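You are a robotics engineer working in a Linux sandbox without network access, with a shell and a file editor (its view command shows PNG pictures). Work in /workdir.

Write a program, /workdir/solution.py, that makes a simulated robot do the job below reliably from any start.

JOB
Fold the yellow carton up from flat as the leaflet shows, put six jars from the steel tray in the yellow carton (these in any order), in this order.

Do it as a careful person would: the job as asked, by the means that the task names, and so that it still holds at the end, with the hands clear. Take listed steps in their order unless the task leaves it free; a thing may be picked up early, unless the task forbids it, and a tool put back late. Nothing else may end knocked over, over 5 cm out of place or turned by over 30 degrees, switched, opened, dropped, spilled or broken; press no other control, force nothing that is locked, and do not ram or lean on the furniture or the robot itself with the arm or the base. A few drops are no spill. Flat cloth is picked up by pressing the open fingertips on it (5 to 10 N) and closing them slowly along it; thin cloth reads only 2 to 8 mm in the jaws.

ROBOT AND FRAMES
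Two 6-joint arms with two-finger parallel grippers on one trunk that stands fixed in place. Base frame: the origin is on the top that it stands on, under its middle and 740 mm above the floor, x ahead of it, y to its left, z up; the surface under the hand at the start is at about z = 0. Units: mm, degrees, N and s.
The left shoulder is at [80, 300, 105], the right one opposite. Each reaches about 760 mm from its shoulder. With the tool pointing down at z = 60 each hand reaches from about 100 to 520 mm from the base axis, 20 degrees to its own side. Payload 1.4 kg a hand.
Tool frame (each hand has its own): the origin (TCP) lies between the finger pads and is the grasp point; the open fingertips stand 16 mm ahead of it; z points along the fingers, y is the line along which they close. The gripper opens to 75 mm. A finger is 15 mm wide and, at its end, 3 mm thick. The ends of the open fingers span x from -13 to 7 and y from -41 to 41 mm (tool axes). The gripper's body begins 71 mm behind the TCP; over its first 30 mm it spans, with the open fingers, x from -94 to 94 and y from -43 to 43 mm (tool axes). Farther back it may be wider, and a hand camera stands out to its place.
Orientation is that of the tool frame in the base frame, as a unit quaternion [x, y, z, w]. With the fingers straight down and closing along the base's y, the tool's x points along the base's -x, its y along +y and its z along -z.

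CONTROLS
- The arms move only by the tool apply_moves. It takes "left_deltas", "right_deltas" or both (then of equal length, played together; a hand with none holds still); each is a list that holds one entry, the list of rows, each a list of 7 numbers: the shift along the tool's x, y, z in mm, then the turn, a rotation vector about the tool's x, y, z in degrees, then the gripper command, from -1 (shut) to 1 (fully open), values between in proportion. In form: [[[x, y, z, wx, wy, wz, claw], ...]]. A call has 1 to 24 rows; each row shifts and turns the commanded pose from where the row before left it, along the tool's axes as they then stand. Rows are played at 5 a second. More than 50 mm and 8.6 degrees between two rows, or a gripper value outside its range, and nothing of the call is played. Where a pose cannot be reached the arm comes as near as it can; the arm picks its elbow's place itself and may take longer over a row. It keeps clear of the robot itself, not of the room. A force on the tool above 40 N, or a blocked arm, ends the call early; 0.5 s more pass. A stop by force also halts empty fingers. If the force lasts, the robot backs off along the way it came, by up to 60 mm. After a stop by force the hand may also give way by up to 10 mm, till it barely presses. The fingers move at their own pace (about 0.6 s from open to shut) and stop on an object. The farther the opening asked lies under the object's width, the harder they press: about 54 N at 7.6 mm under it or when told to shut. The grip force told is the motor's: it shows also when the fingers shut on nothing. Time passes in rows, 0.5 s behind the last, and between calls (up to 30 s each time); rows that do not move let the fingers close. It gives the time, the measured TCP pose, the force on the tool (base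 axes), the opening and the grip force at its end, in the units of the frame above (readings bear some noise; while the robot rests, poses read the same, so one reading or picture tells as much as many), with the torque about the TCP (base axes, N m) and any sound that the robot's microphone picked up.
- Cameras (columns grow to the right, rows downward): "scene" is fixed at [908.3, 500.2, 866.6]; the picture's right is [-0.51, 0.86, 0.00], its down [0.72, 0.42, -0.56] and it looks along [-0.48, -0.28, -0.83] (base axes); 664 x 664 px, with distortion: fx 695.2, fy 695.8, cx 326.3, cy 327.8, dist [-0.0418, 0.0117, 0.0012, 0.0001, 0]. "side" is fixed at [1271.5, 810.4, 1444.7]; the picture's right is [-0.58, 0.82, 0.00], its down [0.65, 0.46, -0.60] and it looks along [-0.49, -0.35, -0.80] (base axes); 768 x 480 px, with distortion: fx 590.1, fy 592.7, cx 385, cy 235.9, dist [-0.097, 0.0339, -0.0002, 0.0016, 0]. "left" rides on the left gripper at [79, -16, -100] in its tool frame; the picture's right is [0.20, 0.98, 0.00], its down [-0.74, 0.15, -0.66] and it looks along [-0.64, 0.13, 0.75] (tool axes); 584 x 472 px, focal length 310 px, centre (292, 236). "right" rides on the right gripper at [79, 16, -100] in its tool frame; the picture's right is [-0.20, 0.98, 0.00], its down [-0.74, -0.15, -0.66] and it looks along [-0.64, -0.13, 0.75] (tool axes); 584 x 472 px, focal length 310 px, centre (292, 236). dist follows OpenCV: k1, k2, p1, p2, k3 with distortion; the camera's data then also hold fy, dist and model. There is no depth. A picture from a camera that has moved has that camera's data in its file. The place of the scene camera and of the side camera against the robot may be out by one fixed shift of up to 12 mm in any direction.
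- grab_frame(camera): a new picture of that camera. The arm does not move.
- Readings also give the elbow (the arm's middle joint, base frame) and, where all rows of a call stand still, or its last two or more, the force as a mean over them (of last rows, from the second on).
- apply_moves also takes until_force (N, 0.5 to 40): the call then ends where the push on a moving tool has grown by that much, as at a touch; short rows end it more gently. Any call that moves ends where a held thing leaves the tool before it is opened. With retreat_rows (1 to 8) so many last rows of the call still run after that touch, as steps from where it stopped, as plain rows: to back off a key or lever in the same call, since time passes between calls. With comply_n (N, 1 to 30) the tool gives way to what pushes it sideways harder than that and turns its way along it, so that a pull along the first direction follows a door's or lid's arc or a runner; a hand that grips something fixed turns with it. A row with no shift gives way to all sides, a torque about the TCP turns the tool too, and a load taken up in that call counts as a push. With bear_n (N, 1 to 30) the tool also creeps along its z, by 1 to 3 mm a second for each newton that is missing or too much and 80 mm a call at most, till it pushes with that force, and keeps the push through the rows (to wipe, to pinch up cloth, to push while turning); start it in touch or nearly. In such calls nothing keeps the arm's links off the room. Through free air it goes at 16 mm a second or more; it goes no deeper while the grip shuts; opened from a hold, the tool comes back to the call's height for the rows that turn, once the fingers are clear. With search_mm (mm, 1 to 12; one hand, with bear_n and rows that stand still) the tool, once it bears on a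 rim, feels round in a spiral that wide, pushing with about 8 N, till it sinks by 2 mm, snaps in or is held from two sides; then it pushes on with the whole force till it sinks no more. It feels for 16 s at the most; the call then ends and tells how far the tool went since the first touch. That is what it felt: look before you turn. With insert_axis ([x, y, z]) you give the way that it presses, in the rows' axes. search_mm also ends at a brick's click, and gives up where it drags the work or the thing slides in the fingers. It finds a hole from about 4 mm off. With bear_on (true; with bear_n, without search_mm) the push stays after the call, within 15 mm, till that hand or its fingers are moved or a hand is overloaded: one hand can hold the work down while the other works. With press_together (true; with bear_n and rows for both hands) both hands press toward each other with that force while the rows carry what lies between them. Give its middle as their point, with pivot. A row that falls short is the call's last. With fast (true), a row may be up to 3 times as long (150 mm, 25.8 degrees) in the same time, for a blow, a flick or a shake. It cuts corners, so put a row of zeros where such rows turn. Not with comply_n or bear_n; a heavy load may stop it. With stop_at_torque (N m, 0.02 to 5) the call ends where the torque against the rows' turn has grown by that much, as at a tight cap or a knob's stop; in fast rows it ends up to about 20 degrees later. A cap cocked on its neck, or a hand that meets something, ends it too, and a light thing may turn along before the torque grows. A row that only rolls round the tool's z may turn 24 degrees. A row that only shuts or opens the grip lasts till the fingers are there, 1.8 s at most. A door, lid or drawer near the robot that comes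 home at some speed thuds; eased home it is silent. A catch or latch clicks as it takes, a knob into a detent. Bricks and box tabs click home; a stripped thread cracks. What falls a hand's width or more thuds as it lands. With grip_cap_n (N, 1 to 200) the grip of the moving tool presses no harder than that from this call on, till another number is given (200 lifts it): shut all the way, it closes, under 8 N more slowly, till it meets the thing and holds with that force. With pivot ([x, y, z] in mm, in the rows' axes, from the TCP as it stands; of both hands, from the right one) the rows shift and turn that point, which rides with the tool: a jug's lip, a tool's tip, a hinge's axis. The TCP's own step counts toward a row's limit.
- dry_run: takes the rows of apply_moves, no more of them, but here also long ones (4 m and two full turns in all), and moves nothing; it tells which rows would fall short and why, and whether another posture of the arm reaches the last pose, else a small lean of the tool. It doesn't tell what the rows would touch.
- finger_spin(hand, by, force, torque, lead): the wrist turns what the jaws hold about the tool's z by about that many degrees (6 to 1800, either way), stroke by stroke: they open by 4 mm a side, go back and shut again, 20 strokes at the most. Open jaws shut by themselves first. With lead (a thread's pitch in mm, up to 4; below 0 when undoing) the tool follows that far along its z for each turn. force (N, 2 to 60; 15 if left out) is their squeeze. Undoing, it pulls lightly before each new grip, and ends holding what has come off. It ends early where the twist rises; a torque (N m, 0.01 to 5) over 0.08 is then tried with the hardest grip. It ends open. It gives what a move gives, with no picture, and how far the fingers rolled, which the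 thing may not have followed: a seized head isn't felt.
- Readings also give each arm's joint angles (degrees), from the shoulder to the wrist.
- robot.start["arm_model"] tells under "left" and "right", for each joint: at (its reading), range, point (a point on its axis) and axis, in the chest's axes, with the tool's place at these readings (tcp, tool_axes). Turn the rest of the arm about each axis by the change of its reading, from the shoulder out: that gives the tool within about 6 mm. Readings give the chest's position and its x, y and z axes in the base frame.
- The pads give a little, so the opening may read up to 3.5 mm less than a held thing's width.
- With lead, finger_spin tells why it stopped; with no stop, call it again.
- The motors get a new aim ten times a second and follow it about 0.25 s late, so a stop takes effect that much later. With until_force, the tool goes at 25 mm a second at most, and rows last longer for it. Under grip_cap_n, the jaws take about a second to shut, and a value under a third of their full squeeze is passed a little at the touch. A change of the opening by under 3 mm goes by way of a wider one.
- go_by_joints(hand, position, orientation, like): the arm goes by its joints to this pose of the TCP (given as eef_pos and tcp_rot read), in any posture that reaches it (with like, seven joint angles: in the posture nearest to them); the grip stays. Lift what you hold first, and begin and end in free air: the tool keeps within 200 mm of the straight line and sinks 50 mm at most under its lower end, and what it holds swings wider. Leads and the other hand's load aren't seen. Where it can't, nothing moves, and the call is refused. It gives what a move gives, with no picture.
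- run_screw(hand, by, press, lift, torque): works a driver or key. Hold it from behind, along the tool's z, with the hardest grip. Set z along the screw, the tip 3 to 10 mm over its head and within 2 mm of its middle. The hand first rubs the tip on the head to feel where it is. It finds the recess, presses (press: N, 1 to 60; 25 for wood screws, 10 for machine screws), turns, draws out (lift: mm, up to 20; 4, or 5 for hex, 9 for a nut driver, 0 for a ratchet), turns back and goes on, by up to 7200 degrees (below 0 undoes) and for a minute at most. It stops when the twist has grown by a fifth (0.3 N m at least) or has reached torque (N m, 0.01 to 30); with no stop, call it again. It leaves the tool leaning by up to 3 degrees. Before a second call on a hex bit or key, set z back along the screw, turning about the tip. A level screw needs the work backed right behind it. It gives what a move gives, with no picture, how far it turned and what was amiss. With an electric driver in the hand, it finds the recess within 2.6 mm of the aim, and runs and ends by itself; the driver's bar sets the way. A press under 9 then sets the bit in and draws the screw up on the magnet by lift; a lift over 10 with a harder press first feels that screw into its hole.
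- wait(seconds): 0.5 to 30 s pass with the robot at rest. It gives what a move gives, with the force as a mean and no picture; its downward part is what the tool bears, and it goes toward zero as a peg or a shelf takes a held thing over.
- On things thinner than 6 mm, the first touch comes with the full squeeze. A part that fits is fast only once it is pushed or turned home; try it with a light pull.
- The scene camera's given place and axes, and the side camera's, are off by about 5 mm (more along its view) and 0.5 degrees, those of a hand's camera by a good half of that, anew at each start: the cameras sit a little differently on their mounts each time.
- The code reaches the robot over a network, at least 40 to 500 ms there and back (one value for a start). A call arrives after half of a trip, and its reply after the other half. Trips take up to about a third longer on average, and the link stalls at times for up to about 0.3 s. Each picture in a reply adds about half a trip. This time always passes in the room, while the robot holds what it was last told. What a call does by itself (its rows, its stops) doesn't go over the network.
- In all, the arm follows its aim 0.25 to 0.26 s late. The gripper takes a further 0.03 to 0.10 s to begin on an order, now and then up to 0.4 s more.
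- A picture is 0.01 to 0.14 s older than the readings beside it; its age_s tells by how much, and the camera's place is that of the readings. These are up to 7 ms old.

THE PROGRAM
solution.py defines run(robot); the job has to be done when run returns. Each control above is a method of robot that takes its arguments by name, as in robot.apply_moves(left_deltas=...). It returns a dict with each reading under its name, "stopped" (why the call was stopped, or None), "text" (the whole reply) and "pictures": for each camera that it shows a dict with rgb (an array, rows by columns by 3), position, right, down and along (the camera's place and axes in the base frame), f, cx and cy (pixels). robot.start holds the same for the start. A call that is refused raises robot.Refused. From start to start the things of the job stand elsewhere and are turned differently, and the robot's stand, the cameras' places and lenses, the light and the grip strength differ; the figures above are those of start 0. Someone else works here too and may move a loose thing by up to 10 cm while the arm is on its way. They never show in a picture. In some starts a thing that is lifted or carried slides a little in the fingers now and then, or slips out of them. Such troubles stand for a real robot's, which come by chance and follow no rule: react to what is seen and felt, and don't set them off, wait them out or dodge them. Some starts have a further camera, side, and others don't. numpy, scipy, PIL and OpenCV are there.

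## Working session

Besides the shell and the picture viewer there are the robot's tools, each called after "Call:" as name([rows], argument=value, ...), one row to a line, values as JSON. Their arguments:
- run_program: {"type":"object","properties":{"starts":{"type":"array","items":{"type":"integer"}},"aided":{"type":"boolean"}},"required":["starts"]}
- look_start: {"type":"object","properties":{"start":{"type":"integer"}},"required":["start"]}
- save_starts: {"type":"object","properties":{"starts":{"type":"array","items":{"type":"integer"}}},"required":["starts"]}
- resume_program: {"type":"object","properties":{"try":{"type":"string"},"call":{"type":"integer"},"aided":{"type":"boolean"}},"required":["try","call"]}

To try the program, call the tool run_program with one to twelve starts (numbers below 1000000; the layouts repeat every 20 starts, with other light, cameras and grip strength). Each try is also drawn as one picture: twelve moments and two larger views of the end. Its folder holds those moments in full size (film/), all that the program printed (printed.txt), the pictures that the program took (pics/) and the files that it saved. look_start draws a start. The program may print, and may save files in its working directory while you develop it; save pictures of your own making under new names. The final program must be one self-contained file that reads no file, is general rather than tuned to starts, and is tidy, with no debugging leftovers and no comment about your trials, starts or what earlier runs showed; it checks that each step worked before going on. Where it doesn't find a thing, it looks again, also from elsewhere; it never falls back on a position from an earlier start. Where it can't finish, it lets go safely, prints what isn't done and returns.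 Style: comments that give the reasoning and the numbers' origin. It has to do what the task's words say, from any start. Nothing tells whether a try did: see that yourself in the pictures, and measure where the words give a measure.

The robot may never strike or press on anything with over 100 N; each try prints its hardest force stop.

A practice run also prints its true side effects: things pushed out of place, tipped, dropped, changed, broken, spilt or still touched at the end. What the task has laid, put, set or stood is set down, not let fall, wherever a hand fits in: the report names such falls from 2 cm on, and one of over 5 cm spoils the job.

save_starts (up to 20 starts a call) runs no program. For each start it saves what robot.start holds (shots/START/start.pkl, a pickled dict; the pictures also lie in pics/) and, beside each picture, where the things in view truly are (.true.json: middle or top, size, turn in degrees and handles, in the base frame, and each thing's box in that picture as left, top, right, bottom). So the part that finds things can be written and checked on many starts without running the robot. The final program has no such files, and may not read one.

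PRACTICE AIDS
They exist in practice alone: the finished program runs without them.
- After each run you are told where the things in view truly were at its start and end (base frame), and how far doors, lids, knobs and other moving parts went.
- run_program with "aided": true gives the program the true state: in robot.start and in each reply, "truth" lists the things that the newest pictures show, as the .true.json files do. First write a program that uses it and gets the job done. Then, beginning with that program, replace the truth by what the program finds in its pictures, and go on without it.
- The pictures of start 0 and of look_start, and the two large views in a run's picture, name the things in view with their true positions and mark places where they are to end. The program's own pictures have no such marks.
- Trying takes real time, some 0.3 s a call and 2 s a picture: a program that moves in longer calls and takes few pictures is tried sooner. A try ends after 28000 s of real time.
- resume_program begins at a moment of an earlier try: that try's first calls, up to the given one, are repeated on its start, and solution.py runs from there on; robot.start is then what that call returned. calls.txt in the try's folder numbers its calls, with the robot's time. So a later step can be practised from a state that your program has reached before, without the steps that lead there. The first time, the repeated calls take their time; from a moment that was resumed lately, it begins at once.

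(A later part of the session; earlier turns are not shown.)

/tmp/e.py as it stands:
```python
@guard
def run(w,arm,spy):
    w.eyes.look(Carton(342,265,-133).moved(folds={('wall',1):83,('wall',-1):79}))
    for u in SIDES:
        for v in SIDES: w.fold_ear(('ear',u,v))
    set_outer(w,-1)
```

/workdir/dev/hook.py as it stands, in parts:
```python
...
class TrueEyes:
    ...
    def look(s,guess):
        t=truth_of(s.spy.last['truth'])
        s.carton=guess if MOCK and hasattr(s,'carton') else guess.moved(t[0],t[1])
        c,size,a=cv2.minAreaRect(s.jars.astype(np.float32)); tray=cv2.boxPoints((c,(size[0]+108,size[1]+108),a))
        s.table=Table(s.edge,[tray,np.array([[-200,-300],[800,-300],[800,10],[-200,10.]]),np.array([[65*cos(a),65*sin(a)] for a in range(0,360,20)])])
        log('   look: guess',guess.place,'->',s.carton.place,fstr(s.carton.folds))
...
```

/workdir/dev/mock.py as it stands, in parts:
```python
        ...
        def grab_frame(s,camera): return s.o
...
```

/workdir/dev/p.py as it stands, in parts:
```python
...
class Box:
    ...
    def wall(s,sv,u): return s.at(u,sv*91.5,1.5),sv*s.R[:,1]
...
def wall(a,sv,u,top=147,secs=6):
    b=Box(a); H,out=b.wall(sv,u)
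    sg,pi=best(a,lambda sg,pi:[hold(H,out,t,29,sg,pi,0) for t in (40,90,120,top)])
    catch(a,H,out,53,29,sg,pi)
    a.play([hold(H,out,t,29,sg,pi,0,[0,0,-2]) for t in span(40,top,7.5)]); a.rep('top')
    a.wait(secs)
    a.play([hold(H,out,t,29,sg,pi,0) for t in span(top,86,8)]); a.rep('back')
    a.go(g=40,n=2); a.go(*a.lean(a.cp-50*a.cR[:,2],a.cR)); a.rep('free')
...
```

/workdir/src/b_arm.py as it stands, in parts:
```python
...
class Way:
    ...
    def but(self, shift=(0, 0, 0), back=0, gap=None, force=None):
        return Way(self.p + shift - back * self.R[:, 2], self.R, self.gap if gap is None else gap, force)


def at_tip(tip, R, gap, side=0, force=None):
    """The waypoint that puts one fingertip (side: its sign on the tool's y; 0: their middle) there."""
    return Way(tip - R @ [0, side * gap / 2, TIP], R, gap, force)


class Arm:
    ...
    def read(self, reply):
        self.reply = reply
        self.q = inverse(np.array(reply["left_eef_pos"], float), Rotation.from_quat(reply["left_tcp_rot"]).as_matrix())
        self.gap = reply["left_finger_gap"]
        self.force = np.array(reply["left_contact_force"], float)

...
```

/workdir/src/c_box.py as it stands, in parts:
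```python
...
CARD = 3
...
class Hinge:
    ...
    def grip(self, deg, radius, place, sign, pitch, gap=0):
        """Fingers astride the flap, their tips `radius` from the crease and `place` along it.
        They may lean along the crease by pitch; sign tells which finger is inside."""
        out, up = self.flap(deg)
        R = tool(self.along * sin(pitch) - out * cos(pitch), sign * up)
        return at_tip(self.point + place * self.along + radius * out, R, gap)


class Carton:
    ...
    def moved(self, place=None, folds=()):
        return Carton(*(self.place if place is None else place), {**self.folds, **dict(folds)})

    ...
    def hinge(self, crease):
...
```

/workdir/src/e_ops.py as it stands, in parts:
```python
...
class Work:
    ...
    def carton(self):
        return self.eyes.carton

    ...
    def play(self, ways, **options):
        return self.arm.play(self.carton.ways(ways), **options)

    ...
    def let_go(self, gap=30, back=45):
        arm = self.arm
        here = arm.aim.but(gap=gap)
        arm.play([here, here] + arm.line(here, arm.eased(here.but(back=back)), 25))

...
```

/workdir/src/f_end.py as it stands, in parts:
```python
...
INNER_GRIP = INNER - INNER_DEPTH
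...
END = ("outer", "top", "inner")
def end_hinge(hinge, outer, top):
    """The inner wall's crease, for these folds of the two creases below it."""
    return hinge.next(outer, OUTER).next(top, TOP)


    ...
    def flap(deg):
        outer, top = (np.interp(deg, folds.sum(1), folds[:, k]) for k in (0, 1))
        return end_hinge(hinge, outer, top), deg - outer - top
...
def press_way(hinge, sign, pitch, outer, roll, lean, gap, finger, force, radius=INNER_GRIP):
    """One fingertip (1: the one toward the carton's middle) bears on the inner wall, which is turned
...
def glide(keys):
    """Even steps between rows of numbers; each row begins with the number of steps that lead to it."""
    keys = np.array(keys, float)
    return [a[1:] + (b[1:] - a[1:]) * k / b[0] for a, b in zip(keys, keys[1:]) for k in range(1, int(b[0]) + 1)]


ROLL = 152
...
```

```bash
cd /workdir && cat src/f_end.py dev/hook.py dev/e.py mk.sh L dev/mont.py dev/mock.py dev/top.py
```

```text
INNER_DEPTH = 19
INNER_GRIP = INNER - INNER_DEPTH
END_LENGTH = OUTER + TOP + INNER
END_STYLES = list(itertools.product((0,), SIDES, range(-30, 31, 10)))
END = ("outer", "top", "inner")


def end_hinge(hinge, outer, top):
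    """The inner wall's crease, for these folds of the two creases below it."""
    return hinge.next(outer, OUTER).next(top, TOP)


def end_flap(carton, side):
    """How an end bends when its inner wall is turned. The loose carton takes up no sideways force,
    so all three creases carry the same moment. Each gives like a spring up to its former greatest
    bend; then the inner crease, the shortest, yields most."""
    hinge = carton.hinge(("outer", side))
    rest = np.array([carton.folds[name, side] for name in END])
    worked = np.minimum(np.maximum(rest, 0) / 0.6 + 13, 92)
    folds = np.array([2 * rest - worked, worked, worked + [0, 30, 70]])

    def flap(deg):
        outer, top = (np.interp(deg, folds.sum(1), folds[:, k]) for k in (0, 1))
        return end_hinge(hinge, outer, top), deg - outer - top
    return flap


END_DEPTH, LIFT = 68, 97


def lift_rating(self, side):
    hinge = self.carton.hinge(("outer", side))
    flap = wall_flap(hinge)

    def job(*style):
        return catch_ways(flap, END_LENGTH, END_DEPTH, *style)[:2] + bend_ways(flap, 0, LIFT, END_LENGTH - END_DEPTH, *style, 37)

    ears = [(ear_job(self.carton.hinge(ear), 0, EAR_BEND, 40), EAR_STYLES)
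            for ear in (("ear", side, v) for v in SIDES) if self.carton.folds[ear] < 60]
    return self.edge_cost(hinge, END_LENGTH, 80, job, END_STYLES, self.carton.rim(30), ears, 100)


def lift_end(self, side):
    style = END_STYLES[self.bring(lift_rating(self, side), self.carry)]
    flap, radius = wall_flap(self.carton.hinge(("outer", side))), END_LENGTH - END_DEPTH
    ways = catch_ways(flap, END_LENGTH, END_DEPTH, *style)
    self.approach(ways[0], 0)
    self.play(self.arm.line(ways[0], ways[1], 14) + ways[2:])
    self.play(bend_ways(flap, SLOPE, LIFT, radius, *style))
    self.arm.wait(4)
    self.play(bend_ways(flap, LIFT, 60, radius, *style))
    self.let_go(30, 85)
    self.eyes.look(self.carton.moved(folds={("outer", side): 52}))


def press_way(hinge, sign, pitch, outer, roll, lean, gap, finger, force, radius=INNER_GRIP):
    """One fingertip (1: the one toward the carton's middle) bears on the inner wall, which is turned
    by roll against the outer wall."""
    inner = end_hinge(hinge, outer, roll / 2)
    out, up = inner.flap(roll / 2)
    R = hinge.grip(lean, 0, 0, sign, pitch).R
    return at_tip(inner.point + radius * out - up * CARD / 2, R, gap, finger * sign, -force * Z)


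def glide(keys):
    """Even steps between rows of numbers; each row begins with the number of steps that lead to it."""
    keys = np.array(keys, float)
    return [a[1:] + (b[1:] - a[1:]) * k / b[0] for a, b in zip(keys, keys[1:]) for k in range(1, int(b[0]) + 1)]


ROLL = 152


def roll_ways(carton, side, sign, pitch):
    hinge, flap = carton.hinge(("outer", side)), end_flap(carton, side)
    rest = sum(carton.folds[name, side] for name in END)
    start = max(68, rest)  # the wrist may not reach a flatter pose; the closing fingers right the flap
    inner, fold = flap(rest)
    R = hinge.grip(start, 0, 0, sign, pitch).R
    edge = inner.point + INNER * inner.flap(fold)[0]
    ways = [at_tip(edge - INNER_DEPTH * hinge.flap(start)[0], R, 0)] + bend_ways(flap, start - 8, ROLL, INNER_GRIP, 0, sign, pitch)
    # steps, share of the pitch, outer, roll, lean, gap, finger, force
    keys = [(0, 1, 88, 64, ROLL, 3, -1, 0), (2, 1, 89, 68, 142, 14, -1, 2), (4, 0.6, 90, 88, 118, 26, -1, 4),
            (4, 0.3, 90, 115, 108, 26, -1, 6), (4, 0.3, 90, 140, 108, 26, -1, 6)]
    return ways, [press_way(hinge, sign, pitch * share, *key) for share, *key in glide(keys)]


def table_cost(self, spots, job, styles):
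    """For places of the carton: a cost, and the best style, for a job that presses on these spots."""
    def rate(places):
        cost, chosen = np.full(len(places), np.inf), np.zeros(len(places), int)
        inside = self.table.edge - placed(spots, places)[..., 1].max(1)
        near = np.flatnonzero(inside > 0)
        if len(near):
            chosen[near], joints = best_style(self.arm, job, styles, places[near])
            price = np.maximum(0, 9 - joints) ** 2 * 8 + np.maximum(0, 20 - inside[near]) ** 2
            cost[near] = np.where(joints < 1, np.inf, price + 6 * abs(np.array(styles)[chosen[near], -1]))
        return cost, chosen
    return rate


def roll_end(self, side):
    def job(_, sign, pitch):
        pinched, pressed = roll_ways(self.carton, side, sign, pitch)
        return [pinched[0].but(back=25)] + pinched[::-4] + pressed[::-6]

    style = END_STYLES[self.bring(table_cost(self, [[side * HALF_U, v, 0] for v in (-20, 20)], job, END_STYLES), self.carry)]
    log('style', style)
    pinched, pressed = roll_ways(self.carton, side, *style[1:])
    self.approach(pinched[0].but(gap=44), 30)
    self.play([pinched[0]] * 2 + pinched)
    for i in (0,2,6,10): self.play(pressed[i:i+(4 if i else 2)])
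    self.arm.wait(4)
    self.arm.robot.grab_frame(camera='scene')
    hinge = self.carton.hinge(("outer", side))
    keys = [(0, 90, 140, 108, 26, -1, 6), (3, 86, 105, 108, 26, -1, 3), (4, 66, 70, 108, 26, -1, 0)]
    back = [press_way(hinge, style[1], style[2] * 0.3, *key) for key in glide(keys)]
    self.play(back + [back[-1].but([side * 10, 0, 25])])
    self.eyes.look(self.carton.moved(folds={("outer", side): 60, ("top", side): 35, ("inner", side): 35}))


# ======== dev hooks
import pickle, os, time, json, traceback, sys
np.set_printoptions(precision=1, suppress=True, linewidth=200)
MOCK='MOCKSTATE' in os.environ; T0=time.time(); LOG=None; STATE=os.environ.get('MOCKSTATE','/workdir/dev/state2.pkl'); SHOTS=[]; H={}
def log(*a):
    global LOG
    if LOG is None: LOG=open('log.txt','a')
    print(*a,file=LOG,flush=True)
NAMES={'front wall':('wall',1),'back wall':('wall',-1)}
for _n,_u in (('left',1),('right',-1)):
    NAMES.update({f'{_n} front ear':('ear',_u,1),f'{_n} back ear':('ear',_u,-1),f'{_n} outer wall':('outer',_u),f'{_n} wall top':('top',_u),f'{_n} inner wall':('inner',_u)})
def short(k): return k[0][0]+''.join('+' if x>0 else '-' for x in k[1:])
def fstr(f): return ' '.join(f'{short(k)}{v:.0f}' for k,v in f.items() if abs(v)>1.5)
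def truth_of(things):
    T={t['name'].replace('yellow carton','').strip():t for t in things or []}
    if '' not in T: return None
    return np.array([*T['']['centre'][:2],T['']['yaw']-180.]),{NAMES[k]:t['now'] for k,t in T.items() if k in NAMES},T['']['centre'][2],T['']['tilt']
class Spy:
    def __init__(s,r): s.r=r; s.start=r.start; s.n=0; s.last=r.start; s.Refused=getattr(r,'Refused',Exception); s.quiet=False
    def __getattr__(s,name):
        def f(**k):
            o=getattr(s.r,name)(**k); s.n+=1
            if 'truth' in o: s.last=o
            a=H.get('arm')
            if name=='grab_frame': SHOTS.append(dict(cam=k['camera'],n=s.n,pic=o['pictures'][k['camera']],q=a.q,gap=a.gap,truth=o.get('truth'),zero=a.zero,shift=a.shift))
            elif name!='dry_run':
                a.read(o); t=truth_of(o.get('truth')); fr=[x for x in traceback.extract_stack()[:-1] if x.name not in('play','wait','f','<module>')]
                extra=[l[:90] for l in o['text'].split('\n') if l and not l.startswith(('left_','right_','chest','clock','left joints allow','right joints allow'))]
                if not s.quiet or extra: log(s.n,f"{o['clock']:.0f}s",fr[-1].name,'p',a.now.p.round().astype(int),'e',(a.now.p-a.aim.p).round().astype(int),'f',a.force.round().astype(int),'g',a.gap,*(('|',t[0].astype(int),f'z{t[2]:.0f}' if t[2]>2 else '',f't{t[3]}' if t[3] else '',fstr(t[1])) if t else ()),*extra)
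            if a is not None:
                with open(STATE,'ab') as fh: pickle.dump(dict(n=s.n,clock=o.get('clock',0),q=a.q,aim_q=a.aim_q,aim_gap=a.aim_gap,zero=a.zero,shift=a.shift,carton=(H['eyes'].carton.place,H['eyes'].carton.folds) if 'eyes' in H and hasattr(H['eyes'],'carton') else None,jars=getattr(H.get('eyes'),'jars',None)),fh)
            return o
        return f
def restore(spy,arm):
    if spy.start['clock']==0: return None
    L=[]
    with open(STATE,'rb') as fh:
        try:
            while 1: L.append(pickle.load(fh))
        except EOFError: pass
    h=min(L[::-1],key=lambda h:np.abs(h['q']-arm.q).max()+0.02*abs(h['clock']-spy.start['clock']))
    log('resume',h['n'],np.abs(h['q']-arm.q).max().round(2),h['clock'],spy.start['clock'])
    spy.n=globals().get('CALL',h['n']); arm.aim_q,arm.aim_gap,arm.zero,arm.shift=h['aim_q'],h['aim_gap'],h['zero'],h['shift']; return h
class TrueEyes:
    def __init__(s,spy,edge=362,h=None):
        s.spy=spy; s.edge=edge; s.jars=h['jars'] if h else np.array([t['centre'][:2] for t in spy.start['truth'] if t['name']=='jar'])
        s.look(Carton(*h['carton'][0],h['carton'][1]) if h else Carton(0,0,0))
    def look(s,guess):
        t=truth_of(s.spy.last['truth'])
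        s.carton=guess if MOCK and hasattr(s,'carton') else guess.moved(t[0],t[1])
        c,size,a=cv2.minAreaRect(s.jars.astype(np.float32)); tray=cv2.boxPoints((c,(size[0]+108,size[1]+108),a))
        s.table=Table(s.edge,[tray,np.array([[-200,-300],[800,-300],[800,10],[-200,10.]]),np.array([[65*cos(a),65*sin(a)] for a in range(0,360,20)])])
        log('   look: guess',guess.place,'->',s.carton.place,fstr(s.carton.folds))
def guard(f):
    def run(robot):
        spy=Spy(robot); arm=H['arm']=Arm(spy)
        h=restore(spy,arm)
        if not MOCK: arm.zero=np.array([-0.08,-0.59,0.93,-3.27,0.15,2.95]); arm.shift=np.array([-9.5,0.2,2.6])
        eyes=H['eyes']=TrueEyes(spy,h=h); w=Work(arm,eyes)
        try: f(w,arm,spy)
        except Exception as e: log('FAIL',[(x.name,x.line[:60]) for x in traceback.extract_tb(e.__traceback__)[1:5]],repr(e))
        pickle.dump(SHOTS,open('shots.pkl','wb')); log('real',round(time.time()-T0))
    return run
CALL=56
@guard
def run(w,arm,spy):
    if MOCK: w.eyes.look(Carton(352,260,67).moved(folds={('wall',1):83,('wall',-1):79,('ear',-1,1):83,('ear',-1,-1):83,('outer',-1):50}))
    roll_end(w,-1)
    spy.grab_frame(camera='scene');spy.grab_frame(camera='left')
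#!/bin/bash
cd /workdir; cat src/[a-y]_*.py dev/hook.py ${1:-dev/e.py} > solution.py
#!/bin/bash
d=$(ls -d /workdir/runs/* | tail -1); cut -c1-${1:-220} $d/log.txt | sed 's/  */ /g; s/\[ /[/g; s/\.0,/,/g'
import sys, pickle, cv2, numpy as np
def mont(ims,cols,w,out='v/a.png'):
    h=int(w*0.81); o=[]
    for im,t in ims:
        k=min(w/im.shape[1],h/im.shape[0]); r=cv2.resize(im,None,fx=k,fy=k,interpolation=cv2.INTER_AREA if k<1 else cv2.INTER_CUBIC)[:h,:w]
        c=np.zeros((h,w,3),np.uint8); c[:r.shape[0],:r.shape[1]]=r; cv2.putText(c,str(t),(3,16),0,0.55,(255,255,0),2); o.append(c)
    while len(o)%cols: o.append(np.zeros_like(o[0]))
    cv2.imwrite(out,np.vstack([np.hstack(o[i:i+cols]) for i in range(0,len(o),cols)]))
if __name__=='__main__':
    import glob
    d=sorted(glob.glob('runs/*'))[-1] if sys.argv[1]=='-' else glob.glob(f'runs/{sys.argv[1]}*')[0]
    S=pickle.load(open(d+'/shots.pkl','rb'))
    cols=int(sys.argv[2]); w=int(sys.argv[3]); sel=eval('np.r_['+sys.argv[4]+']') if len(sys.argv)>4 else range(len(S))
    ims=[]
    for i in sel:
        if i>=len(S): continue
        im=S[i]['pic']['rgb'][:,:,::-1]
        if S[i]['cam']=='scene' and len(sys.argv)>5:
            x0,y0,x1,y1=map(int,sys.argv[5].split(',')); im=im[y0:y1,x0:x1]
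        ims.append((im,f"{i}:{S[i]['n']}"))
    mont(ims,cols,w)
import sys,os,pickle,json,numpy as np
from scipy.spatial.transform import Rotation as Rot
os.makedirs('/tmp/mock',exist_ok=True); os.chdir('/tmp/mock'); os.environ['MOCKSTATE']='/dev/null'
src=open('/workdir/solution.py').read()
for st in eval('np.r_['+sys.argv[1]+']'):
    if os.path.exists('log.txt'): os.remove('log.txt')
    G={}; exec(compile(src,'/workdir/solution.py','exec'),G)
    d=pickle.load(open(f'/workdir/shots/{st}/start.pkl','rb')); d['truth']=json.load(open(f'/workdir/shots/{st}/pics/000_scene.true.json'))['things']
    d['truth']=[t for t in d['truth'] if t['name']!='jar']+[t for t in d['truth'] if t['name']=='jar']
    class R:
        start=d; mock=1
        def __init__(s): s.p=np.array(d['left_eef_pos']); s.R=Rot.from_quat(d['left_tcp_rot']).as_matrix(); s.o=dict(d); s.o['text']=''; s.o['stopped']=None
        def apply_moves(s,left_deltas,**k):
            for r in left_deltas[0]:
                if np.linalg.norm(r[:3])>50 or np.linalg.norm(r[3:6])>8.6: raise RuntimeError(f'row too long {np.round(r,1)}')
                s.p=s.p+s.R@r[:3]; s.R=s.R@G['from_rotvec'](r[3:6])
            s.o=dict(s.o); s.o.update({'left_eef_pos':s.p,'left_tcp_rot':Rot.from_matrix(s.R).as_quat(),'left_finger_gap':max(2,(r[6]+1)*37.5),'clock':s.o['clock']+0.2*len(left_deltas[0])+0.8}); return s.o
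        def wait(s,seconds): s.o['clock']+=seconds; return s.o
        def grab_frame(s,camera): return s.o
    r=R(); G['run'](r)
    t=open('log.txt').read(); print(st,f"{r.o['clock']:.0f}s",' '.join(l.split('->')[1].split(']')[0].replace('.',' ').replace('  ',' ')[:0]+str(np.array(l.split('->')[1].split(']')[0].strip(' [').split(),float).round().astype(int)).replace('  ',' ') for l in t.split('\n') if 'look:' in l) if len(sys.argv)>2 else '',t[t.find('FAIL'):].replace('\n',' ') if 'FAIL' in t else t.split('\n')[-2])
import pickle,json,numpy as np,cv2,sys
def proj(pic,P):
    P=np.asarray(P,float)-pic['position']; c=np.stack([P@np.array(pic[k]) for k in('right','down','along')],-1)
    x,y=c[...,0]/c[...,2],c[...,1]/c[...,2]
    if 'dist' in pic:
        k1,k2,p1,p2,k3=pic['dist']; r=x*x+y*y; d=1+k1*r+k2*r*r+k3*r**3
        x,y=x*d+2*p1*x*y+p2*(r+2*x*x),y*d+p1*(r+2*y*y)+2*p2*x*y
    return np.stack([pic['f']*x+pic['cx'],pic.get('fy',pic['f'])*y+pic['cy']],-1)
if __name__=='__main__':
    ims=[]
    k=3.
    for s in range(20):
        d=pickle.load(open(f'shots/{s}/start.pkl','rb')); pic=d['pictures']['scene']
        xs,ys=np.meshgrid(np.arange(-60,900,k),np.arange(480,-120,-k))
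        m=proj(pic,np.stack([xs,ys,0*xs],-1)).astype(np.float32)
        im=cv2.remap(pic['rgb'][:,:,::-1],m[...,0],m[...,1],1)
        cv2.line(im,(0,int((480-362)/k)),(400,int((480-362)/k)),(255,255,0),1); cv2.circle(im,(int(120/k),int(180/k)),int(45/k),(255,0,255),1)
        cv2.putText(im,str(s),(3,16),0,0.6,(0,255,255),2); ims.append(im)
    cv2.imwrite('v/a.png',np.vstack([np.hstack(ims[i:i+4]) for i in range(0,20,4)]))
```

```bash
cd /workdir && ./L 250; cat runs/017_start8/calls.txt | tail -14 | cut -c1-200
```

```text
resume 56 0.12 166.8 167.5
 look: guess [360. 280. -46.] -> [352. 260. -293.] w+79 w-78 e-+83 e--80 o-49
style (0, 1, -10)
57 171s approach p [269 74 84] e [-2 -3 0] f [0 0 2] g 44.2 | [352 260 -293] o-49 e-+83 e--80 w+79 w-78
58 175s roll_end p [315 183 86] e [-1 -1 1] f [-3 -3 1] g 1.9 | [354 259 -293] i-35 t-25 o-91 e-+93 e--93 w+79 w-78
59 176s roll_end p [316 183 85] e [-1 -6 12] f [4 1 3] g 14.2 | [354 260 -293] i-31 t-22 o-91 e-+93 e--93 w+79 w-78
60 178s roll_end p [316 184 79] e [-5 -13 16] f [-1 0 6] g 26.4 | [354 260 -293] i-35 t-27 o-91 e-+94 e--93 w+79 w-78
61 179s roll_end p [318 186 62] e [-1 -8 14] f [6 0 8] g 26.4 | [354 260 -293] i-36 t-68 o-91 e-+94 e--94 w+84 w-84
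62 180s roll_end p [317 184 47] e [1 -4 12] f [2 1 5] g 25.9 | [354 260 -293] i-34 t-98 o-90 e-+91 e--91 w+86 w-86
63 185s roll_end p [317 184 47] e [1 -4 12] f [1 0 6] g 25.9 | [354 260 -293] i-33 t-98 o-90 e-+91 e--91 w+86 w-86
65 187s roll_end p [303 146 115] e [0 -2 -2] f [-6 2 -4] g 25.9 | [355 261 -293] i-17 t-56 o-52 e-+83 e--82 w+84 w-82
 look: guess [352. 260. -293.] -> [355. 261. -293.] w+84 w-82 e-+83 e--82 o-52 t-56 i-17
real 193
54 161.8 s apply_moves
55 165.9 s apply_moves
56 167.5 s apply_moves
57 171.3 s apply_moves
58 175.1 s apply_moves
59 176.1 s apply_moves
60 177.5 s apply_moves
61 178.8 s apply_moves
62 180.2 s apply_moves
63 184.8 s wait
64 184.9 s grab_frame
65 187.2 s apply_moves
66 187.3 s grab_frame
67 187.4 s grab_frame
```

```bash
cd /workdir && python3 - <<'E'
s=open('src/f_end.py').read()
a=s.index("    # steps, share of the pitch"); b=s.index("def table_cost")
s=s[:a]+'''    # steps, share of the pitch, outer, roll, lean, gap, finger, force
    keys = [(0, 1, 88, 64, ROLL, 3, -1, 0), (2, 1, 89, 68, 142, 14, -1, 4), (4, 0.6, 90, 88, 118, 26, -1, 7),
            (4, 0.3, 90, 122, 108, 26, -1, 7), (3, 0.3, 90, 122, 108, 0, -1, 7), (3, 0.3, 90, 112, 124, 0, 1, 7),
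            (6, 0.3, 90, 110, 124, 56, 1, 6), (4, 0.3, 90, 120, 96, 56, 1, 7), (3, 0.3, 90, 130, 90, 36, 1, 7),
            (3, 0.3, 90, 152, 90, 25, 1, 6), (3, 0.3, 90, 170, 90, 14, 1, 3), (2, 0.3, 90, 180, 90, 7, 1, 0)]
    rows = np.array(glide(keys))
    pressed = [press_way(hinge, sign, pitch * share, *key) for share, *key in rows]
    for way, gap in zip(pressed[1:], rows[:, 4]):
        way.gap = gap  # the fingers answer a row sooner than the arm
    return ways, pressed


'''+s[b:]
a=s.index("    for i in (0,2,6,10)")
s=s[:a]+'''    c=[0,10,13,16,22,26,29,32,35,37]
    for i,j in zip(c,c[1:]):
        self.play(pressed[i:j])
        if j in (16,22,29,35): self.arm.robot.grab_frame(camera='scene')
    self.play([pressed[-1].but(gap=0)]*3)
    self.arm.robot.grab_frame(camera='scene')
    self.let_go(36, 50)
    self.eyes.look(self.carton.moved(folds={(name, side): 90 for name in END}))
'''
open('src/f_end.py','w').write(s)
E
./mk.sh && python3 dev/mock.py 8 && cat /tmp/mock/log.txt | cut -c1-120
```

```text
8 24s  real 1
   look: guess [0. 0. 0.] -> [293. 197.  -1.] 
   look: guess [352. 260.  67.] -> [352. 260.  67.] w+83 w-79 e-+83 e--83 o-50
style (0, 1, -10)
1 3s approach p [271  76  84] e [0 0 0] f [0 0 0] g 44.0 | [293 197  -1]   
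2 6s roll_end p [317 184  86] e [0 0 0] f [0 0 0] g 2 | [293 197  -1]   
3 9s roll_end p [319 194  43] e [0 0 0] f [0 0 0] g 26.0 | [293 197  -1]   
4 11s roll_end p [314 183  46] e [0 0 0] f [0 0 0] g 8.666666666666668 | [293 197  -1]   
5 12s roll_end p [318 191  47] e [0 0 0] f [0 0 0] g 2 | [293 197  -1]   
7 14s roll_end p [309 169  65] e [0 0 0] f [0 0 0] g 46.666666666666664 | [293 197  -1]   
9 16s roll_end p [301 152  52] e [0 0 0] f [0 0 0] g 56.0 | [293 197  -1]   
10 17s roll_end p [302 155  44] e [0 0 0] f [0 0 0] g 42.666666666666664 | [293 197  -1]   
12 18s roll_end p [301 152  37] e [0 0 0] f [0 0 0] g 28.666666666666668 | [293 197  -1]   
13 20s roll_end p [301 148  36] e [0 0 0] f [0 0 0] g 17.666666666666668 | [293 197  -1]   
15 21s roll_end p [302 145  39] e [0 0 0] f [0 0 0] g 10.500000000000002 | [293 197  -1]   
16 22s roll_end p [302 145  39] e [0 0 0] f [0 0 0] g 2 | [293 197  -1]   
18 24s let_go p [300 146  89] e [0 0 0] f [0 0 0] g 36.0 | [293 197  -1]   
   look: guess [352. 260.  67.] -> [352. 260.  67.] w+83 w-79 e-+83 e--83 o-90 t-90 i-90
real 1
```

Call:
resume_program(try="runs/017_start8", call=56, aided=true)

```text
start 8: the program ran to its end; ended at 193 s after 20 calls; force stops 0; side effects: carton right inner is still touched; picture: runs/018_start8/film.png
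truly, at the start (base frame, mm): yellow carton middle [293.0, 197.0, 2.0], turned 179.0 degrees; jar middle [710.0, 294.0, 54.0], turned 161.0 degrees; yellow carton inside top [293.0, 193.0, 3.0], turned 179.0 degrees; jar middle [794.0, 275.0, 54.0], turned 178.0 degrees; jar middle [755.0, 104.0, 54.0], turned 153.0 degrees; jar middle [691.0, 208.0, 54.0], turned 170.0 degrees; jar middle [775.0, 189.0, 54.0], turned -174.0 degrees; jar middle [671.0, 123.0, 54.0], turned 175.0 degrees; yellow carton left front ear middle [464.0, 311.0, 2.0], turned to 0.0 degrees (shut 90.0, open 0.0); yellow carton front wall middle [295.0, 315.0, 2.0], turned to 0.0 degrees (shut 90.0, open 0.0); yellow carton left outer wall middle [450.0, 194.0, 2.0], turned to 0.0 degrees (shut 90.0, open 0.0); yellow carton left wall top middle [480.0, 194.0, 2.0], turned to 0.0 degrees (shut 90.0, open 0.0); leaflet middle [362.0, -116.0, 133.0], turned -178.0 degrees; yellow carton left inner wall middle [510.0, 193.0, 2.0], turned to 0.0 degrees (shut 90.0, open 0.0); yellow carton left back ear middle [460.0, 77.0, 2.0], turned to 0.0 degrees (shut 90.0, open 0.0); yellow carton back wall middle [291.0, 79.0, 2.0], turned to 0.0 degrees (shut 90.0, open 0.0)
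truly, at the end (base frame, mm): yellow carton middle [364.0, 290.0, 2.0], turned -112.0 degrees; jar middle [710.0, 294.0, 54.0], turned 161.0 degrees; yellow carton inside top [368.0, 289.0, 3.0], turned -112.0 degrees; jar middle [794.0, 275.0, 54.0], turned 178.0 degrees; jar middle [755.0, 104.0, 54.0], turned 153.0 degrees; jar middle [691.0, 208.0, 54.0], turned 170.0 degrees; jar middle [775.0, 189.0, 54.0], turned -174.0 degrees; jar middle [671.0, 123.0, 54.0], turned 175.0 degrees; yellow carton right inner wall middle [301.0, 134.0, 76.0], turned to 13.1 degrees (shut 90.0, open 0.0); yellow carton right wall top middle [302.0, 138.0, 47.0], turned to 18.5 degrees (shut 90.0, open 0.0); yellow carton right outer wall middle [309.0, 154.0, 23.0], turned to 52.1 degrees (shut 90.0, open 0.0); yellow carton right front ear middle [262.0, 189.0, 35.0], turned to 82.9 degrees (shut 90.0, open 0.0); yellow carton right back ear middle [365.0, 144.0, 34.0], turned to 80.1 degrees (shut 90.0, open 0.0); yellow carton front wall middle [275.0, 327.0, 28.0], turned to 78.0 degrees (shut 90.0, open 0.0); yellow carton back wall middle [454.0, 253.0, 28.0], turned to 78.7 degrees (shut 90.0, open 0.0); leaflet middle [362.0, -116.0, 133.0], turned -178.0 degrees
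truly, parts that move: yellow carton left front ear turns from 90 (shut) to 0 (open) degrees: 0 at the start, -0.7 to 0 on the way, -0.7 at the end; yellow carton front wall turns from 90 (shut) to 0 (open) degrees: 0 at the start, 0 to 85.4 on the way, 78 at the end; yellow carton left outer wall turns from 90 (shut) to 0 (open) degrees: 0 at the start, 0 to 0.4 on the way, 0.4 at the end; yellow carton left wall top turns from 90 (shut) to 0 (open) degrees: 0 at the start, 0 to 0 on the way, 0 at the end; yellow carton left inner wall turns from 90 (shut) to 0 (open) degrees: 0 at the start, 0 to 0 on the way, 0 at the end; yellow carton left back ear turns from 90 (shut) to 0 (open) degrees: 0 at the start, 0 to 0 on the way, 0 at the end; yellow carton back wall turns from 90 (shut) to 0 (open) degrees: 0 at the start, 0 to 85.4 on the way, 78.7 at the end; yellow carton right front ear turns from 90 (shut) to 0 (open) degrees: 82.7 at the start, 80.1 to 93.5 on the way, 82.9 at the end
```

```bash
cd /workdir && ./L 250; python3 dev/mont.py - 4 400 0:7 180,130,500,390
```

```text
resume 56 0.12 166.8 167.5
 look: guess [360. 280. -46.] -> [352. 260. -293.] w+79 w-78 e-+83 e--80 o-49
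style (0, 1, -10)
57 171s approach p [269 74 85] e [-2 -3 0] f [0 -1 2] g 44.2 | [352 260 -293] o-49 e-+83 e--80 w+79 w-78
58 175s roll_end p [315 183 86] e [-2 -1 1] f [-4 -2 0] g 1.9 | [354 259 -293] i-35 t-25 o-91 e-+94 e--93 w+79 w-78
59 178s roll_end p [319 187 54] e [0 -7 12] f [1 0 5] g 25.9 | [355 260 -293] i-34 t-84 o-91 e-+92 e--92 w+85 w-85
60 180s roll_end p [316 181 52] e [2 -2 6] f [0 1 3] g 8.8 | [354 260 -293] i-32 t-92 o-88 e-+90 e--90 w+85 w-85
61 181s roll_end p [316 187 51] e [-2 -4 5] f [3 0 2] g 0.0 | [354 260 -293] i-29 t-91 o-88 e-+90 e--90 w+85 w-85
63 183s roll_end p [308 167 66] e [-1 -2 1] f [-2 0 0] g 47.1 | [353 256 -293] i-22 t-70 o-68 e-+86 e--86 w+84 w-82
65 184s roll_end p [299 146 58] e [-1 -6 6] f [1 -2 2] g 56.2 | [361 274 -294] i-17 t-52 o-40 e-+83 e--80 w+84 w-81
66 185s roll_end p [301 155 47] e [-1 -1 3] f [0 0 2] g 42.9 | [367 293 -293] t-49 i-17 o-40 e-+82 e--80 w+84 w-81
68 187s roll_end p [302 153 43] e [1 1 7] f [1 0 4] g 29.5 | [368 296 -293] z4 t1 t-49 o-44 i-16 e-+80 e--79 w+83 w-81
69 188s roll_end p [301 153 46] e [0 5 10] f [1 0 7] g 18.4 | [362 281 -293] z63 t28 t-44 o-80 i-12 e-+87 e--87 w+78 w-79
71 189s roll_end p [303 159 52] e [1 14 13] f [-3 5 8] g 11.1 | [364 287 -293] z50 t22 t-24 o-87 i-9 e-+89 e--89 w+78 w-79
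72 191s roll_end p [306 162 56] e [3 17 17] f [0 2 10] g 4.3 | [363 286 -292] z11 t4 t--2 o-90 i-5 e-+90 e--90 w+78 w-79
74 192s let_go p [301 149 87] e [1 3 -2] f [1 0 -2] g 36.7 | [364 290 -292] i-13 t-18 o-52 e-+83 e--80 w+78 w-79
 look: guess [352. 260. -293.] -> [364. 290. -292.] w+78 w-79 e-+83 e--80 o-52 t-18 i-13
real 101
```

View /workdir/v/a.png

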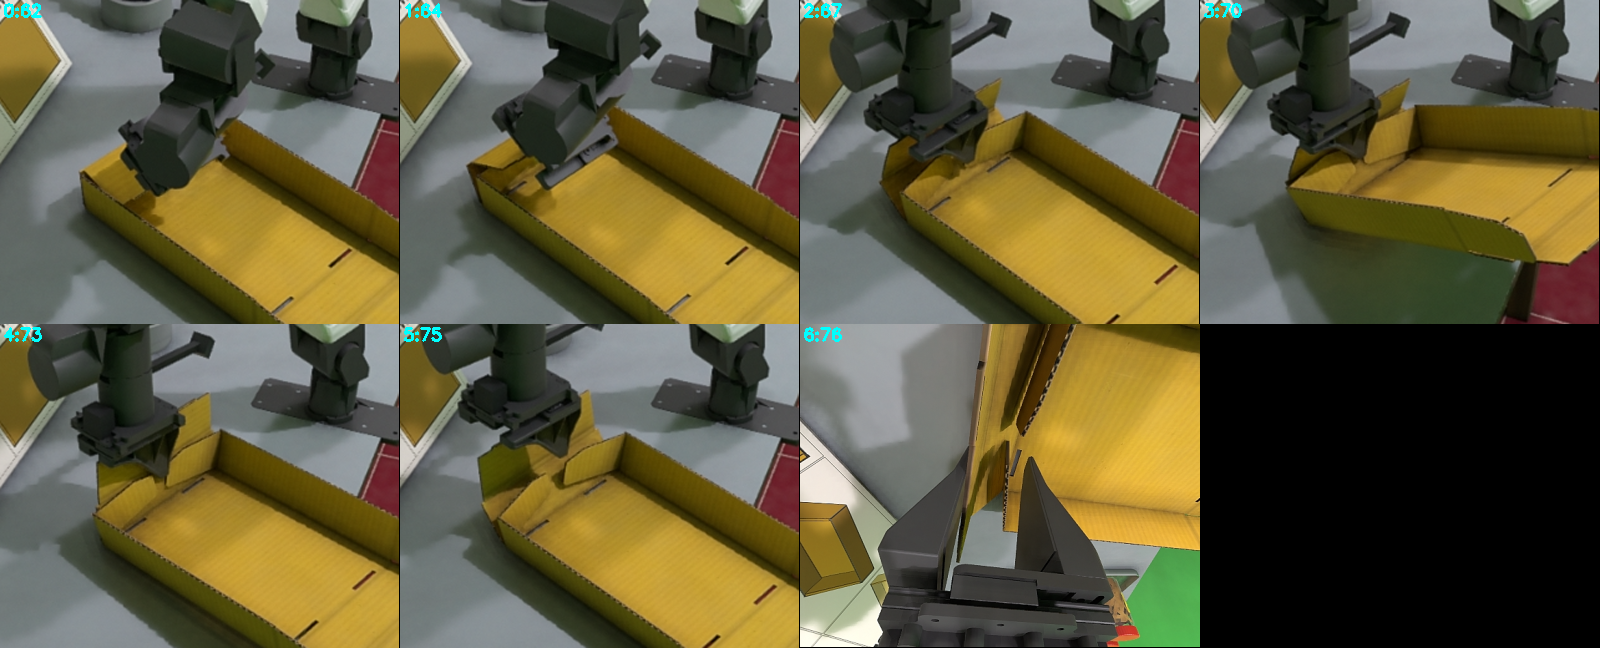

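```bash
cd /workdir && python3 - <<'E'
s=open('src/f_end.py').read()
a=s.index("    keys = [(0, 1, 88"); b=s.index("    rows = np.array(glide")
s=s[:a]+'''    keys = [(0, 1, 88, 64, ROLL, 3, -1, 0), (2, 1, 89, 68, 142, 14, -1, 4), (4, 0.6, 90, 88, 115, 26, -1, 7),
            (5, 0.3, 90, 98, 80, 26, -1, 7), (3, 0.3, 90, 98, 80, 0, -1, 7), (5, 0.3, 91, 96, 120, 0, 1, 7),
            (6, 0.3, 92, 96, 120, 56, 1, 7), (3, 0.3, 92, 104, 98, 56, 1, 7), (3, 0.3, 91, 122, 90, 38, 1, 7),
            (3, 0.3, 90, 152, 90, 25, 1, 6), (3, 0.3, 90, 170, 90, 14, 1, 3), (2, 0.3, 90, 180, 90, 7, 1, 0)]
'''+s[b:]
s=s.replace("c=[0,10,13,16,22,26,29,32,35,37]","c=[0,11,14,19,25,28,31,34,37,39]").replace("(16,22,29,35)","(19,25,31,37)")
open('src/f_end.py','w').write(s)
E
./mk.sh && python3 dev/mock.py 8
```

```text
8 25s  real 0
```

Call:
resume_program(try="runs/017_start8", call=56, aided=true)

```text
start 8: the program ran to its end; ended at 192 s after 20 calls; force stops 0; side effects: carton right side is still touched; carton right inner is still touched; picture: runs/019_start8/film.png
truly, at the start (base frame, mm): yellow carton middle [293.0, 197.0, 2.0], turned 179.0 degrees; jar middle [710.0, 294.0, 54.0], turned 161.0 degrees; yellow carton inside top [293.0, 193.0, 3.0], turned 179.0 degrees; jar middle [794.0, 275.0, 54.0], turned 178.0 degrees; jar middle [755.0, 104.0, 54.0], turned 153.0 degrees; jar middle [691.0, 208.0, 54.0], turned 170.0 degrees; jar middle [775.0, 189.0, 54.0], turned -174.0 degrees; jar middle [671.0, 123.0, 54.0], turned 175.0 degrees; yellow carton left front ear middle [464.0, 311.0, 2.0], turned to 0.0 degrees (shut 90.0, open 0.0); yellow carton front wall middle [295.0, 315.0, 2.0], turned to 0.0 degrees (shut 90.0, open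 0.0); yellow carton left outer wall middle [450.0, 194.0, 2.0], turned to 0.0 degrees (shut 90.0, open 0.0); yellow carton left wall top middle [480.0, 194.0, 2.0], turned to 0.0 degrees (shut 90.0, open 0.0); leaflet middle [362.0, -116.0, 133.0], turned -178.0 degrees; yellow carton left inner wall middle [510.0, 193.0, 2.0], turned to 0.0 degrees (shut 90.0, open 0.0); yellow carton left back ear middle [460.0, 77.0, 2.0], turned to 0.0 degrees (shut 90.0, open 0.0); yellow carton back wall middle [291.0, 79.0, 2.0], turned to 0.0 degrees (shut 90.0, open 0.0)
truly, at the end (base frame, mm): yellow carton middle [350.0, 249.0, 19.0], turned -113.0 degrees; jar middle [710.0, 294.0, 54.0], turned 161.0 degrees; yellow carton inside top [354.0, 248.0, 20.0], turned -113.0 degrees; jar middle [794.0, 275.0, 54.0], turned 178.0 degrees; jar middle [755.0, 104.0, 54.0], turned 153.0 degrees; jar middle [691.0, 208.0, 54.0], turned 170.0 degrees; jar middle [775.0, 189.0, 54.0], turned -174.0 degrees; jar middle [671.0, 123.0, 54.0], turned 175.0 degrees; yellow carton right inner wall middle [307.0, 154.0, 76.0], turned to 95.5 degrees (shut 90.0, open 0.0); yellow carton right wall top middle [298.0, 134.0, 91.0], turned to 34.6 degrees (shut 90.0, open 0.0); yellow carton right outer wall middle [298.0, 131.0, 61.0], turned to 84.0 degrees (shut 90.0, open 0.0); yellow carton right front ear middle [252.0, 157.0, 61.0], turned to 88.9 degrees (shut 90.0, open 0.0); yellow carton right back ear middle [349.0, 116.0, 66.0], turned to 88.8 degrees (shut 90.0, open 0.0); yellow carton front wall middle [263.0, 289.0, 40.0], turned to 84.1 degrees (shut 90.0, open 0.0); yellow carton back wall middle [437.0, 217.0, 50.0], turned to 84.0 degrees (shut 90.0, open 0.0); leaflet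 middle [362.0, -116.0, 133.0], turned -178.0 degrees
truly, parts that move: yellow carton left front ear turns from 90 (shut) to 0 (open) degrees: 0 at the start, -0.7 to 0 on the way, -0.7 at the end; yellow carton front wall turns from 90 (shut) to 0 (open) degrees: 0 at the start, 0 to 84.3 on the way, 84.1 at the end; yellow carton left outer wall turns from 90 (shut) to 0 (open) degrees: 0 at the start, 0 to 0.4 on the way, 0.4 at the end; yellow carton left wall top turns from 90 (shut) to 0 (open) degrees: 0 at the start, 0 to 0 on the way, 0 at the end; yellow carton left inner wall turns from 90 (shut) to 0 (open) degrees: 0 at the start, 0 to 0 on the way, 0 at the end; yellow carton left back ear turns from 90 (shut) to 0 (open) degrees: 0 at the start, 0 to 0 on the way, 0 at the end; yellow carton back wall turns from 90 (shut) to 0 (open) degrees: 0 at the start, 0 to 84.3 on the way, 84 at the end; yellow carton right front ear turns from 90 (shut) to 0 (open) degrees: 82.7 at the start, 82.7 to 93.1 on the way, 88.9 at the end
```

```bash
cd /workdir && ./L 250; python3 dev/mont.py - 4 400 0:7 180,130,500,390
```

```text
resume 56 0.12 166.8 167.5
 look: guess [360. 280. -46.] -> [352. 260. -293.] w+79 w-78 e-+83 e--80 o-49
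style (0, 1, -10)
57 171s approach p [270 74 85] e [-2 -3 1] f [1 -2 2] g 44.2 | [352 260 -293] o-49 e-+83 e--80 w+79 w-78
58 175s roll_end p [316 184 87] e [-1 0 1] f [-1 -2 2] g 1.8 | [354 258 -293] i-38 t-23 o-91 e-+93 e--93 w+79 w-78
59 178s roll_end p [317 180 73] e [3 -2 9] f [-1 1 4] g 25.6 | [354 259 -293] i-71 t-33 o-91 e-+93 e--93 w+80 w-80
60 179s roll_end p [313 172 68] e [4 2 7] f [-2 3 2] g 7.9 | [354 259 -293] i-79 t-32 o-88 e-+90 e--90 w+81 w-81
61 181s roll_end p [317 185 63] e [-2 -6 7] f [-2 -1 3] g 0.0 | [354 259 -293] i-78 t-30 o-91 e-+92 e--92 w+81 w-81
63 183s roll_end p [309 170 72] e [0 0 2] f [3 0 2] g 46.7 | [354 261 -294] i-84 t-29 o-86 e-+89 e--89 w+81 w-81
65 184s roll_end p [305 160 63] e [2 3 3] f [-5 4 0] g 55.8 | [354 261 -294] i-86 t-28 o-86 e-+89 e--89 w+81 w-81
66 185s roll_end p [304 158 54] e [1 1 7] f [5 -1 5] g 43.5 | [353 260 -294] i-94 t-29 o-89 e-+90 e--90 w+81 w-81
68 187s roll_end p [301 155 52] e [0 2 16] f [0 0 0] g 32.9 | [353 261 -293] i-107 t-28 o-88 e-+89 e--89 w+83 w-83 stopped in row 3 (left hand): the held thing left the tool; the commanded pose is now the 
69 188s roll_end p [301 150 46] e [-1 2 10] f [-1 1 6] g 18.7 | [353 263 -293] i-124 t-33 o-90 e-+90 e--90 w+84 w-84
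71 189s roll_end p [300 148 46] e [-2 4 7] f [3 -1 5] g 12.0 | [353 263 -293] t-46 i-124 o-90 e-+90 e--90 w+84 w-84
72 190s roll_end p [300 147 45] e [-2 2 6] f [0 1 2] g 8.0 | [355 263 -293] z3 t1 t-56 i-123 o-91 e-+90 e--90 w+84 w-84
74 192s let_go p [301 148 85] e [1 2 -5] f [-2 0 -3] g 36.3 | [350 249 -293] z19 t8 i-96 t-35 o-84 e-+89 e--89 w+84 w-84
 look: guess [352. 260. -293.] -> [350. 249. -293.] w+84 w-84 e-+89 e--89 o-84 t-35 i-96
real 98
```

View /workdir/v/a.png

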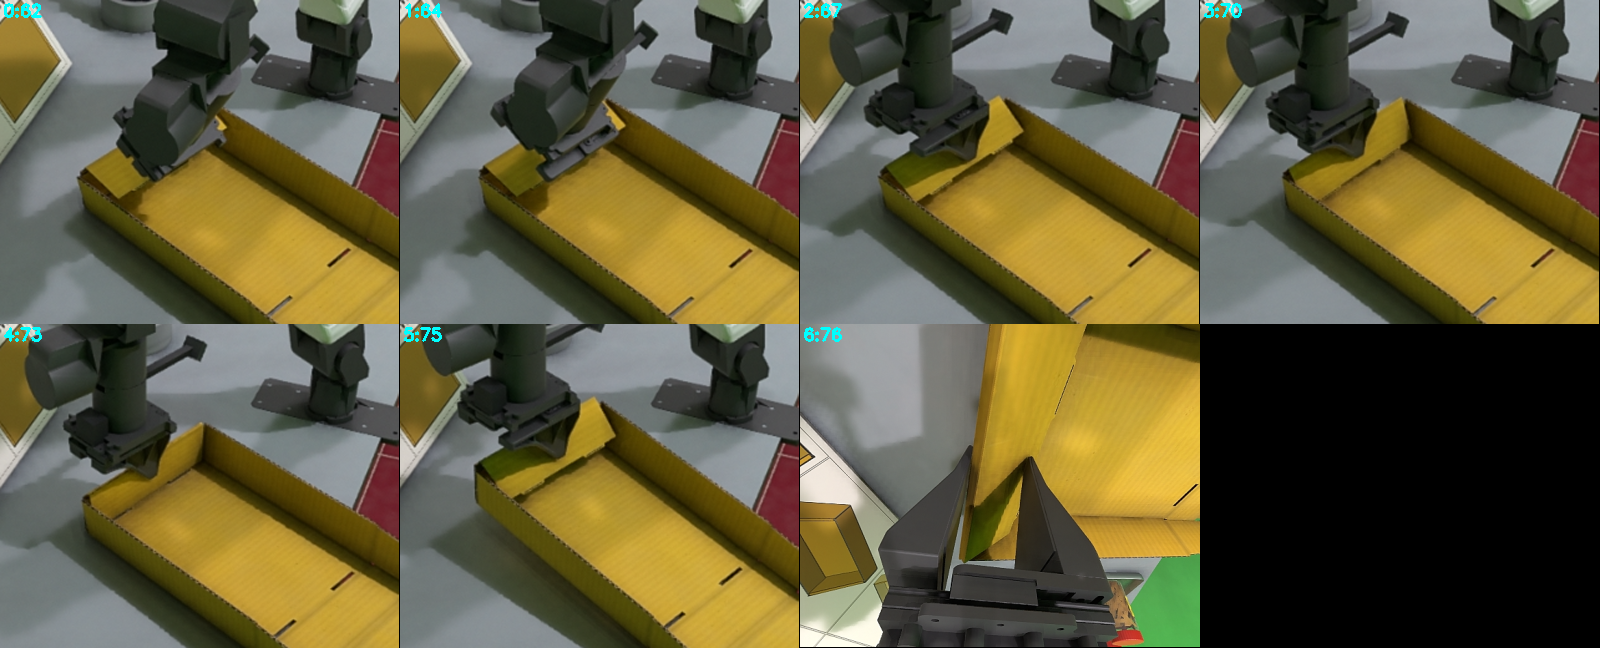

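```bash
cd /workdir && python3 - <<'E'
s=open('src/f_end.py').read()
s=s.replace("INNER_DEPTH = 19","INNER_DEPTH = 27")
a=s.index("def press_way"); b=s.index("def glide")
s=s[:a]+'''def press_way(hinge, sign, pitch, roll, lean, gap, finger, down, inward):
    """One fingertip (1: the one toward the carton's middle) bears on the inner wall, which is turned
    by roll against the upright outer wall."""
    top = np.clip(roll - 35, 0, 90)
    inner = end_hinge(hinge, 90, top)
    out, up = inner.flap(roll - top)
    R = hinge.grip(lean, 0, 0, sign, pitch).R
    return at_tip(inner.point + INNER_GRIP * out - up * CARD / 2, R, gap, finger * sign, -down * Z - inward * hinge.out)


'''+s[b:]
a=s.index("    # steps, share of"); b=s.index("    rows = np.array(glide")
s=s[:a]+'''    # steps, share of the pitch, roll, lean, gap, finger, force down, force inward
    keys = [(0, 1, 62, ROLL, 3, -1, 0, 0), (2, 1, 64, 142, 18, -1, 4, 1.5), (4, 0.6, 72, 115, 36, -1, 8, 2.5),
            (4, 0.3, 100, 108, 36, -1, 10, 2.5), (4, 0.3, 100, 82, 36, -1, 9, 1.5), (3, 0.3, 100, 82, 0, -1, 9, 1.5),
            (5, 0.3, 98, 122, 0, 1, 9, 1.5), (6, 0.3, 98, 122, 50, 1, 9, 2), (3, 0.3, 108, 98, 50, 1, 10, 2),
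            (3, 0.3, 135, 90, 32, 1, 11, 1), (3, 0.3, 158, 90, 20, 1, 9, 0), (3, 0.3, 180, 90, 8, 1, 5, 0)]
'''+s[b:]
s=s.replace("rows[:, 4]","rows[:, 3]")
s=s.replace("c=[0,11,14,19,25,28,31,34,37,39]","c=[0,6,10,14,22,28,31,34,37,40]").replace("(19,25,31,37)","(34,)").replace("self.let_go(36, 50)","self.let_go(70, 50)").replace("[pressed[-1].but(gap=0)]*3","[pressed[-1].but(gap=0, force=-5*Z)]*3")
open('src/f_end.py','w').write(s)
E
./mk.sh && python3 dev/mock.py 8
```

```text
8 25s  real 1
```

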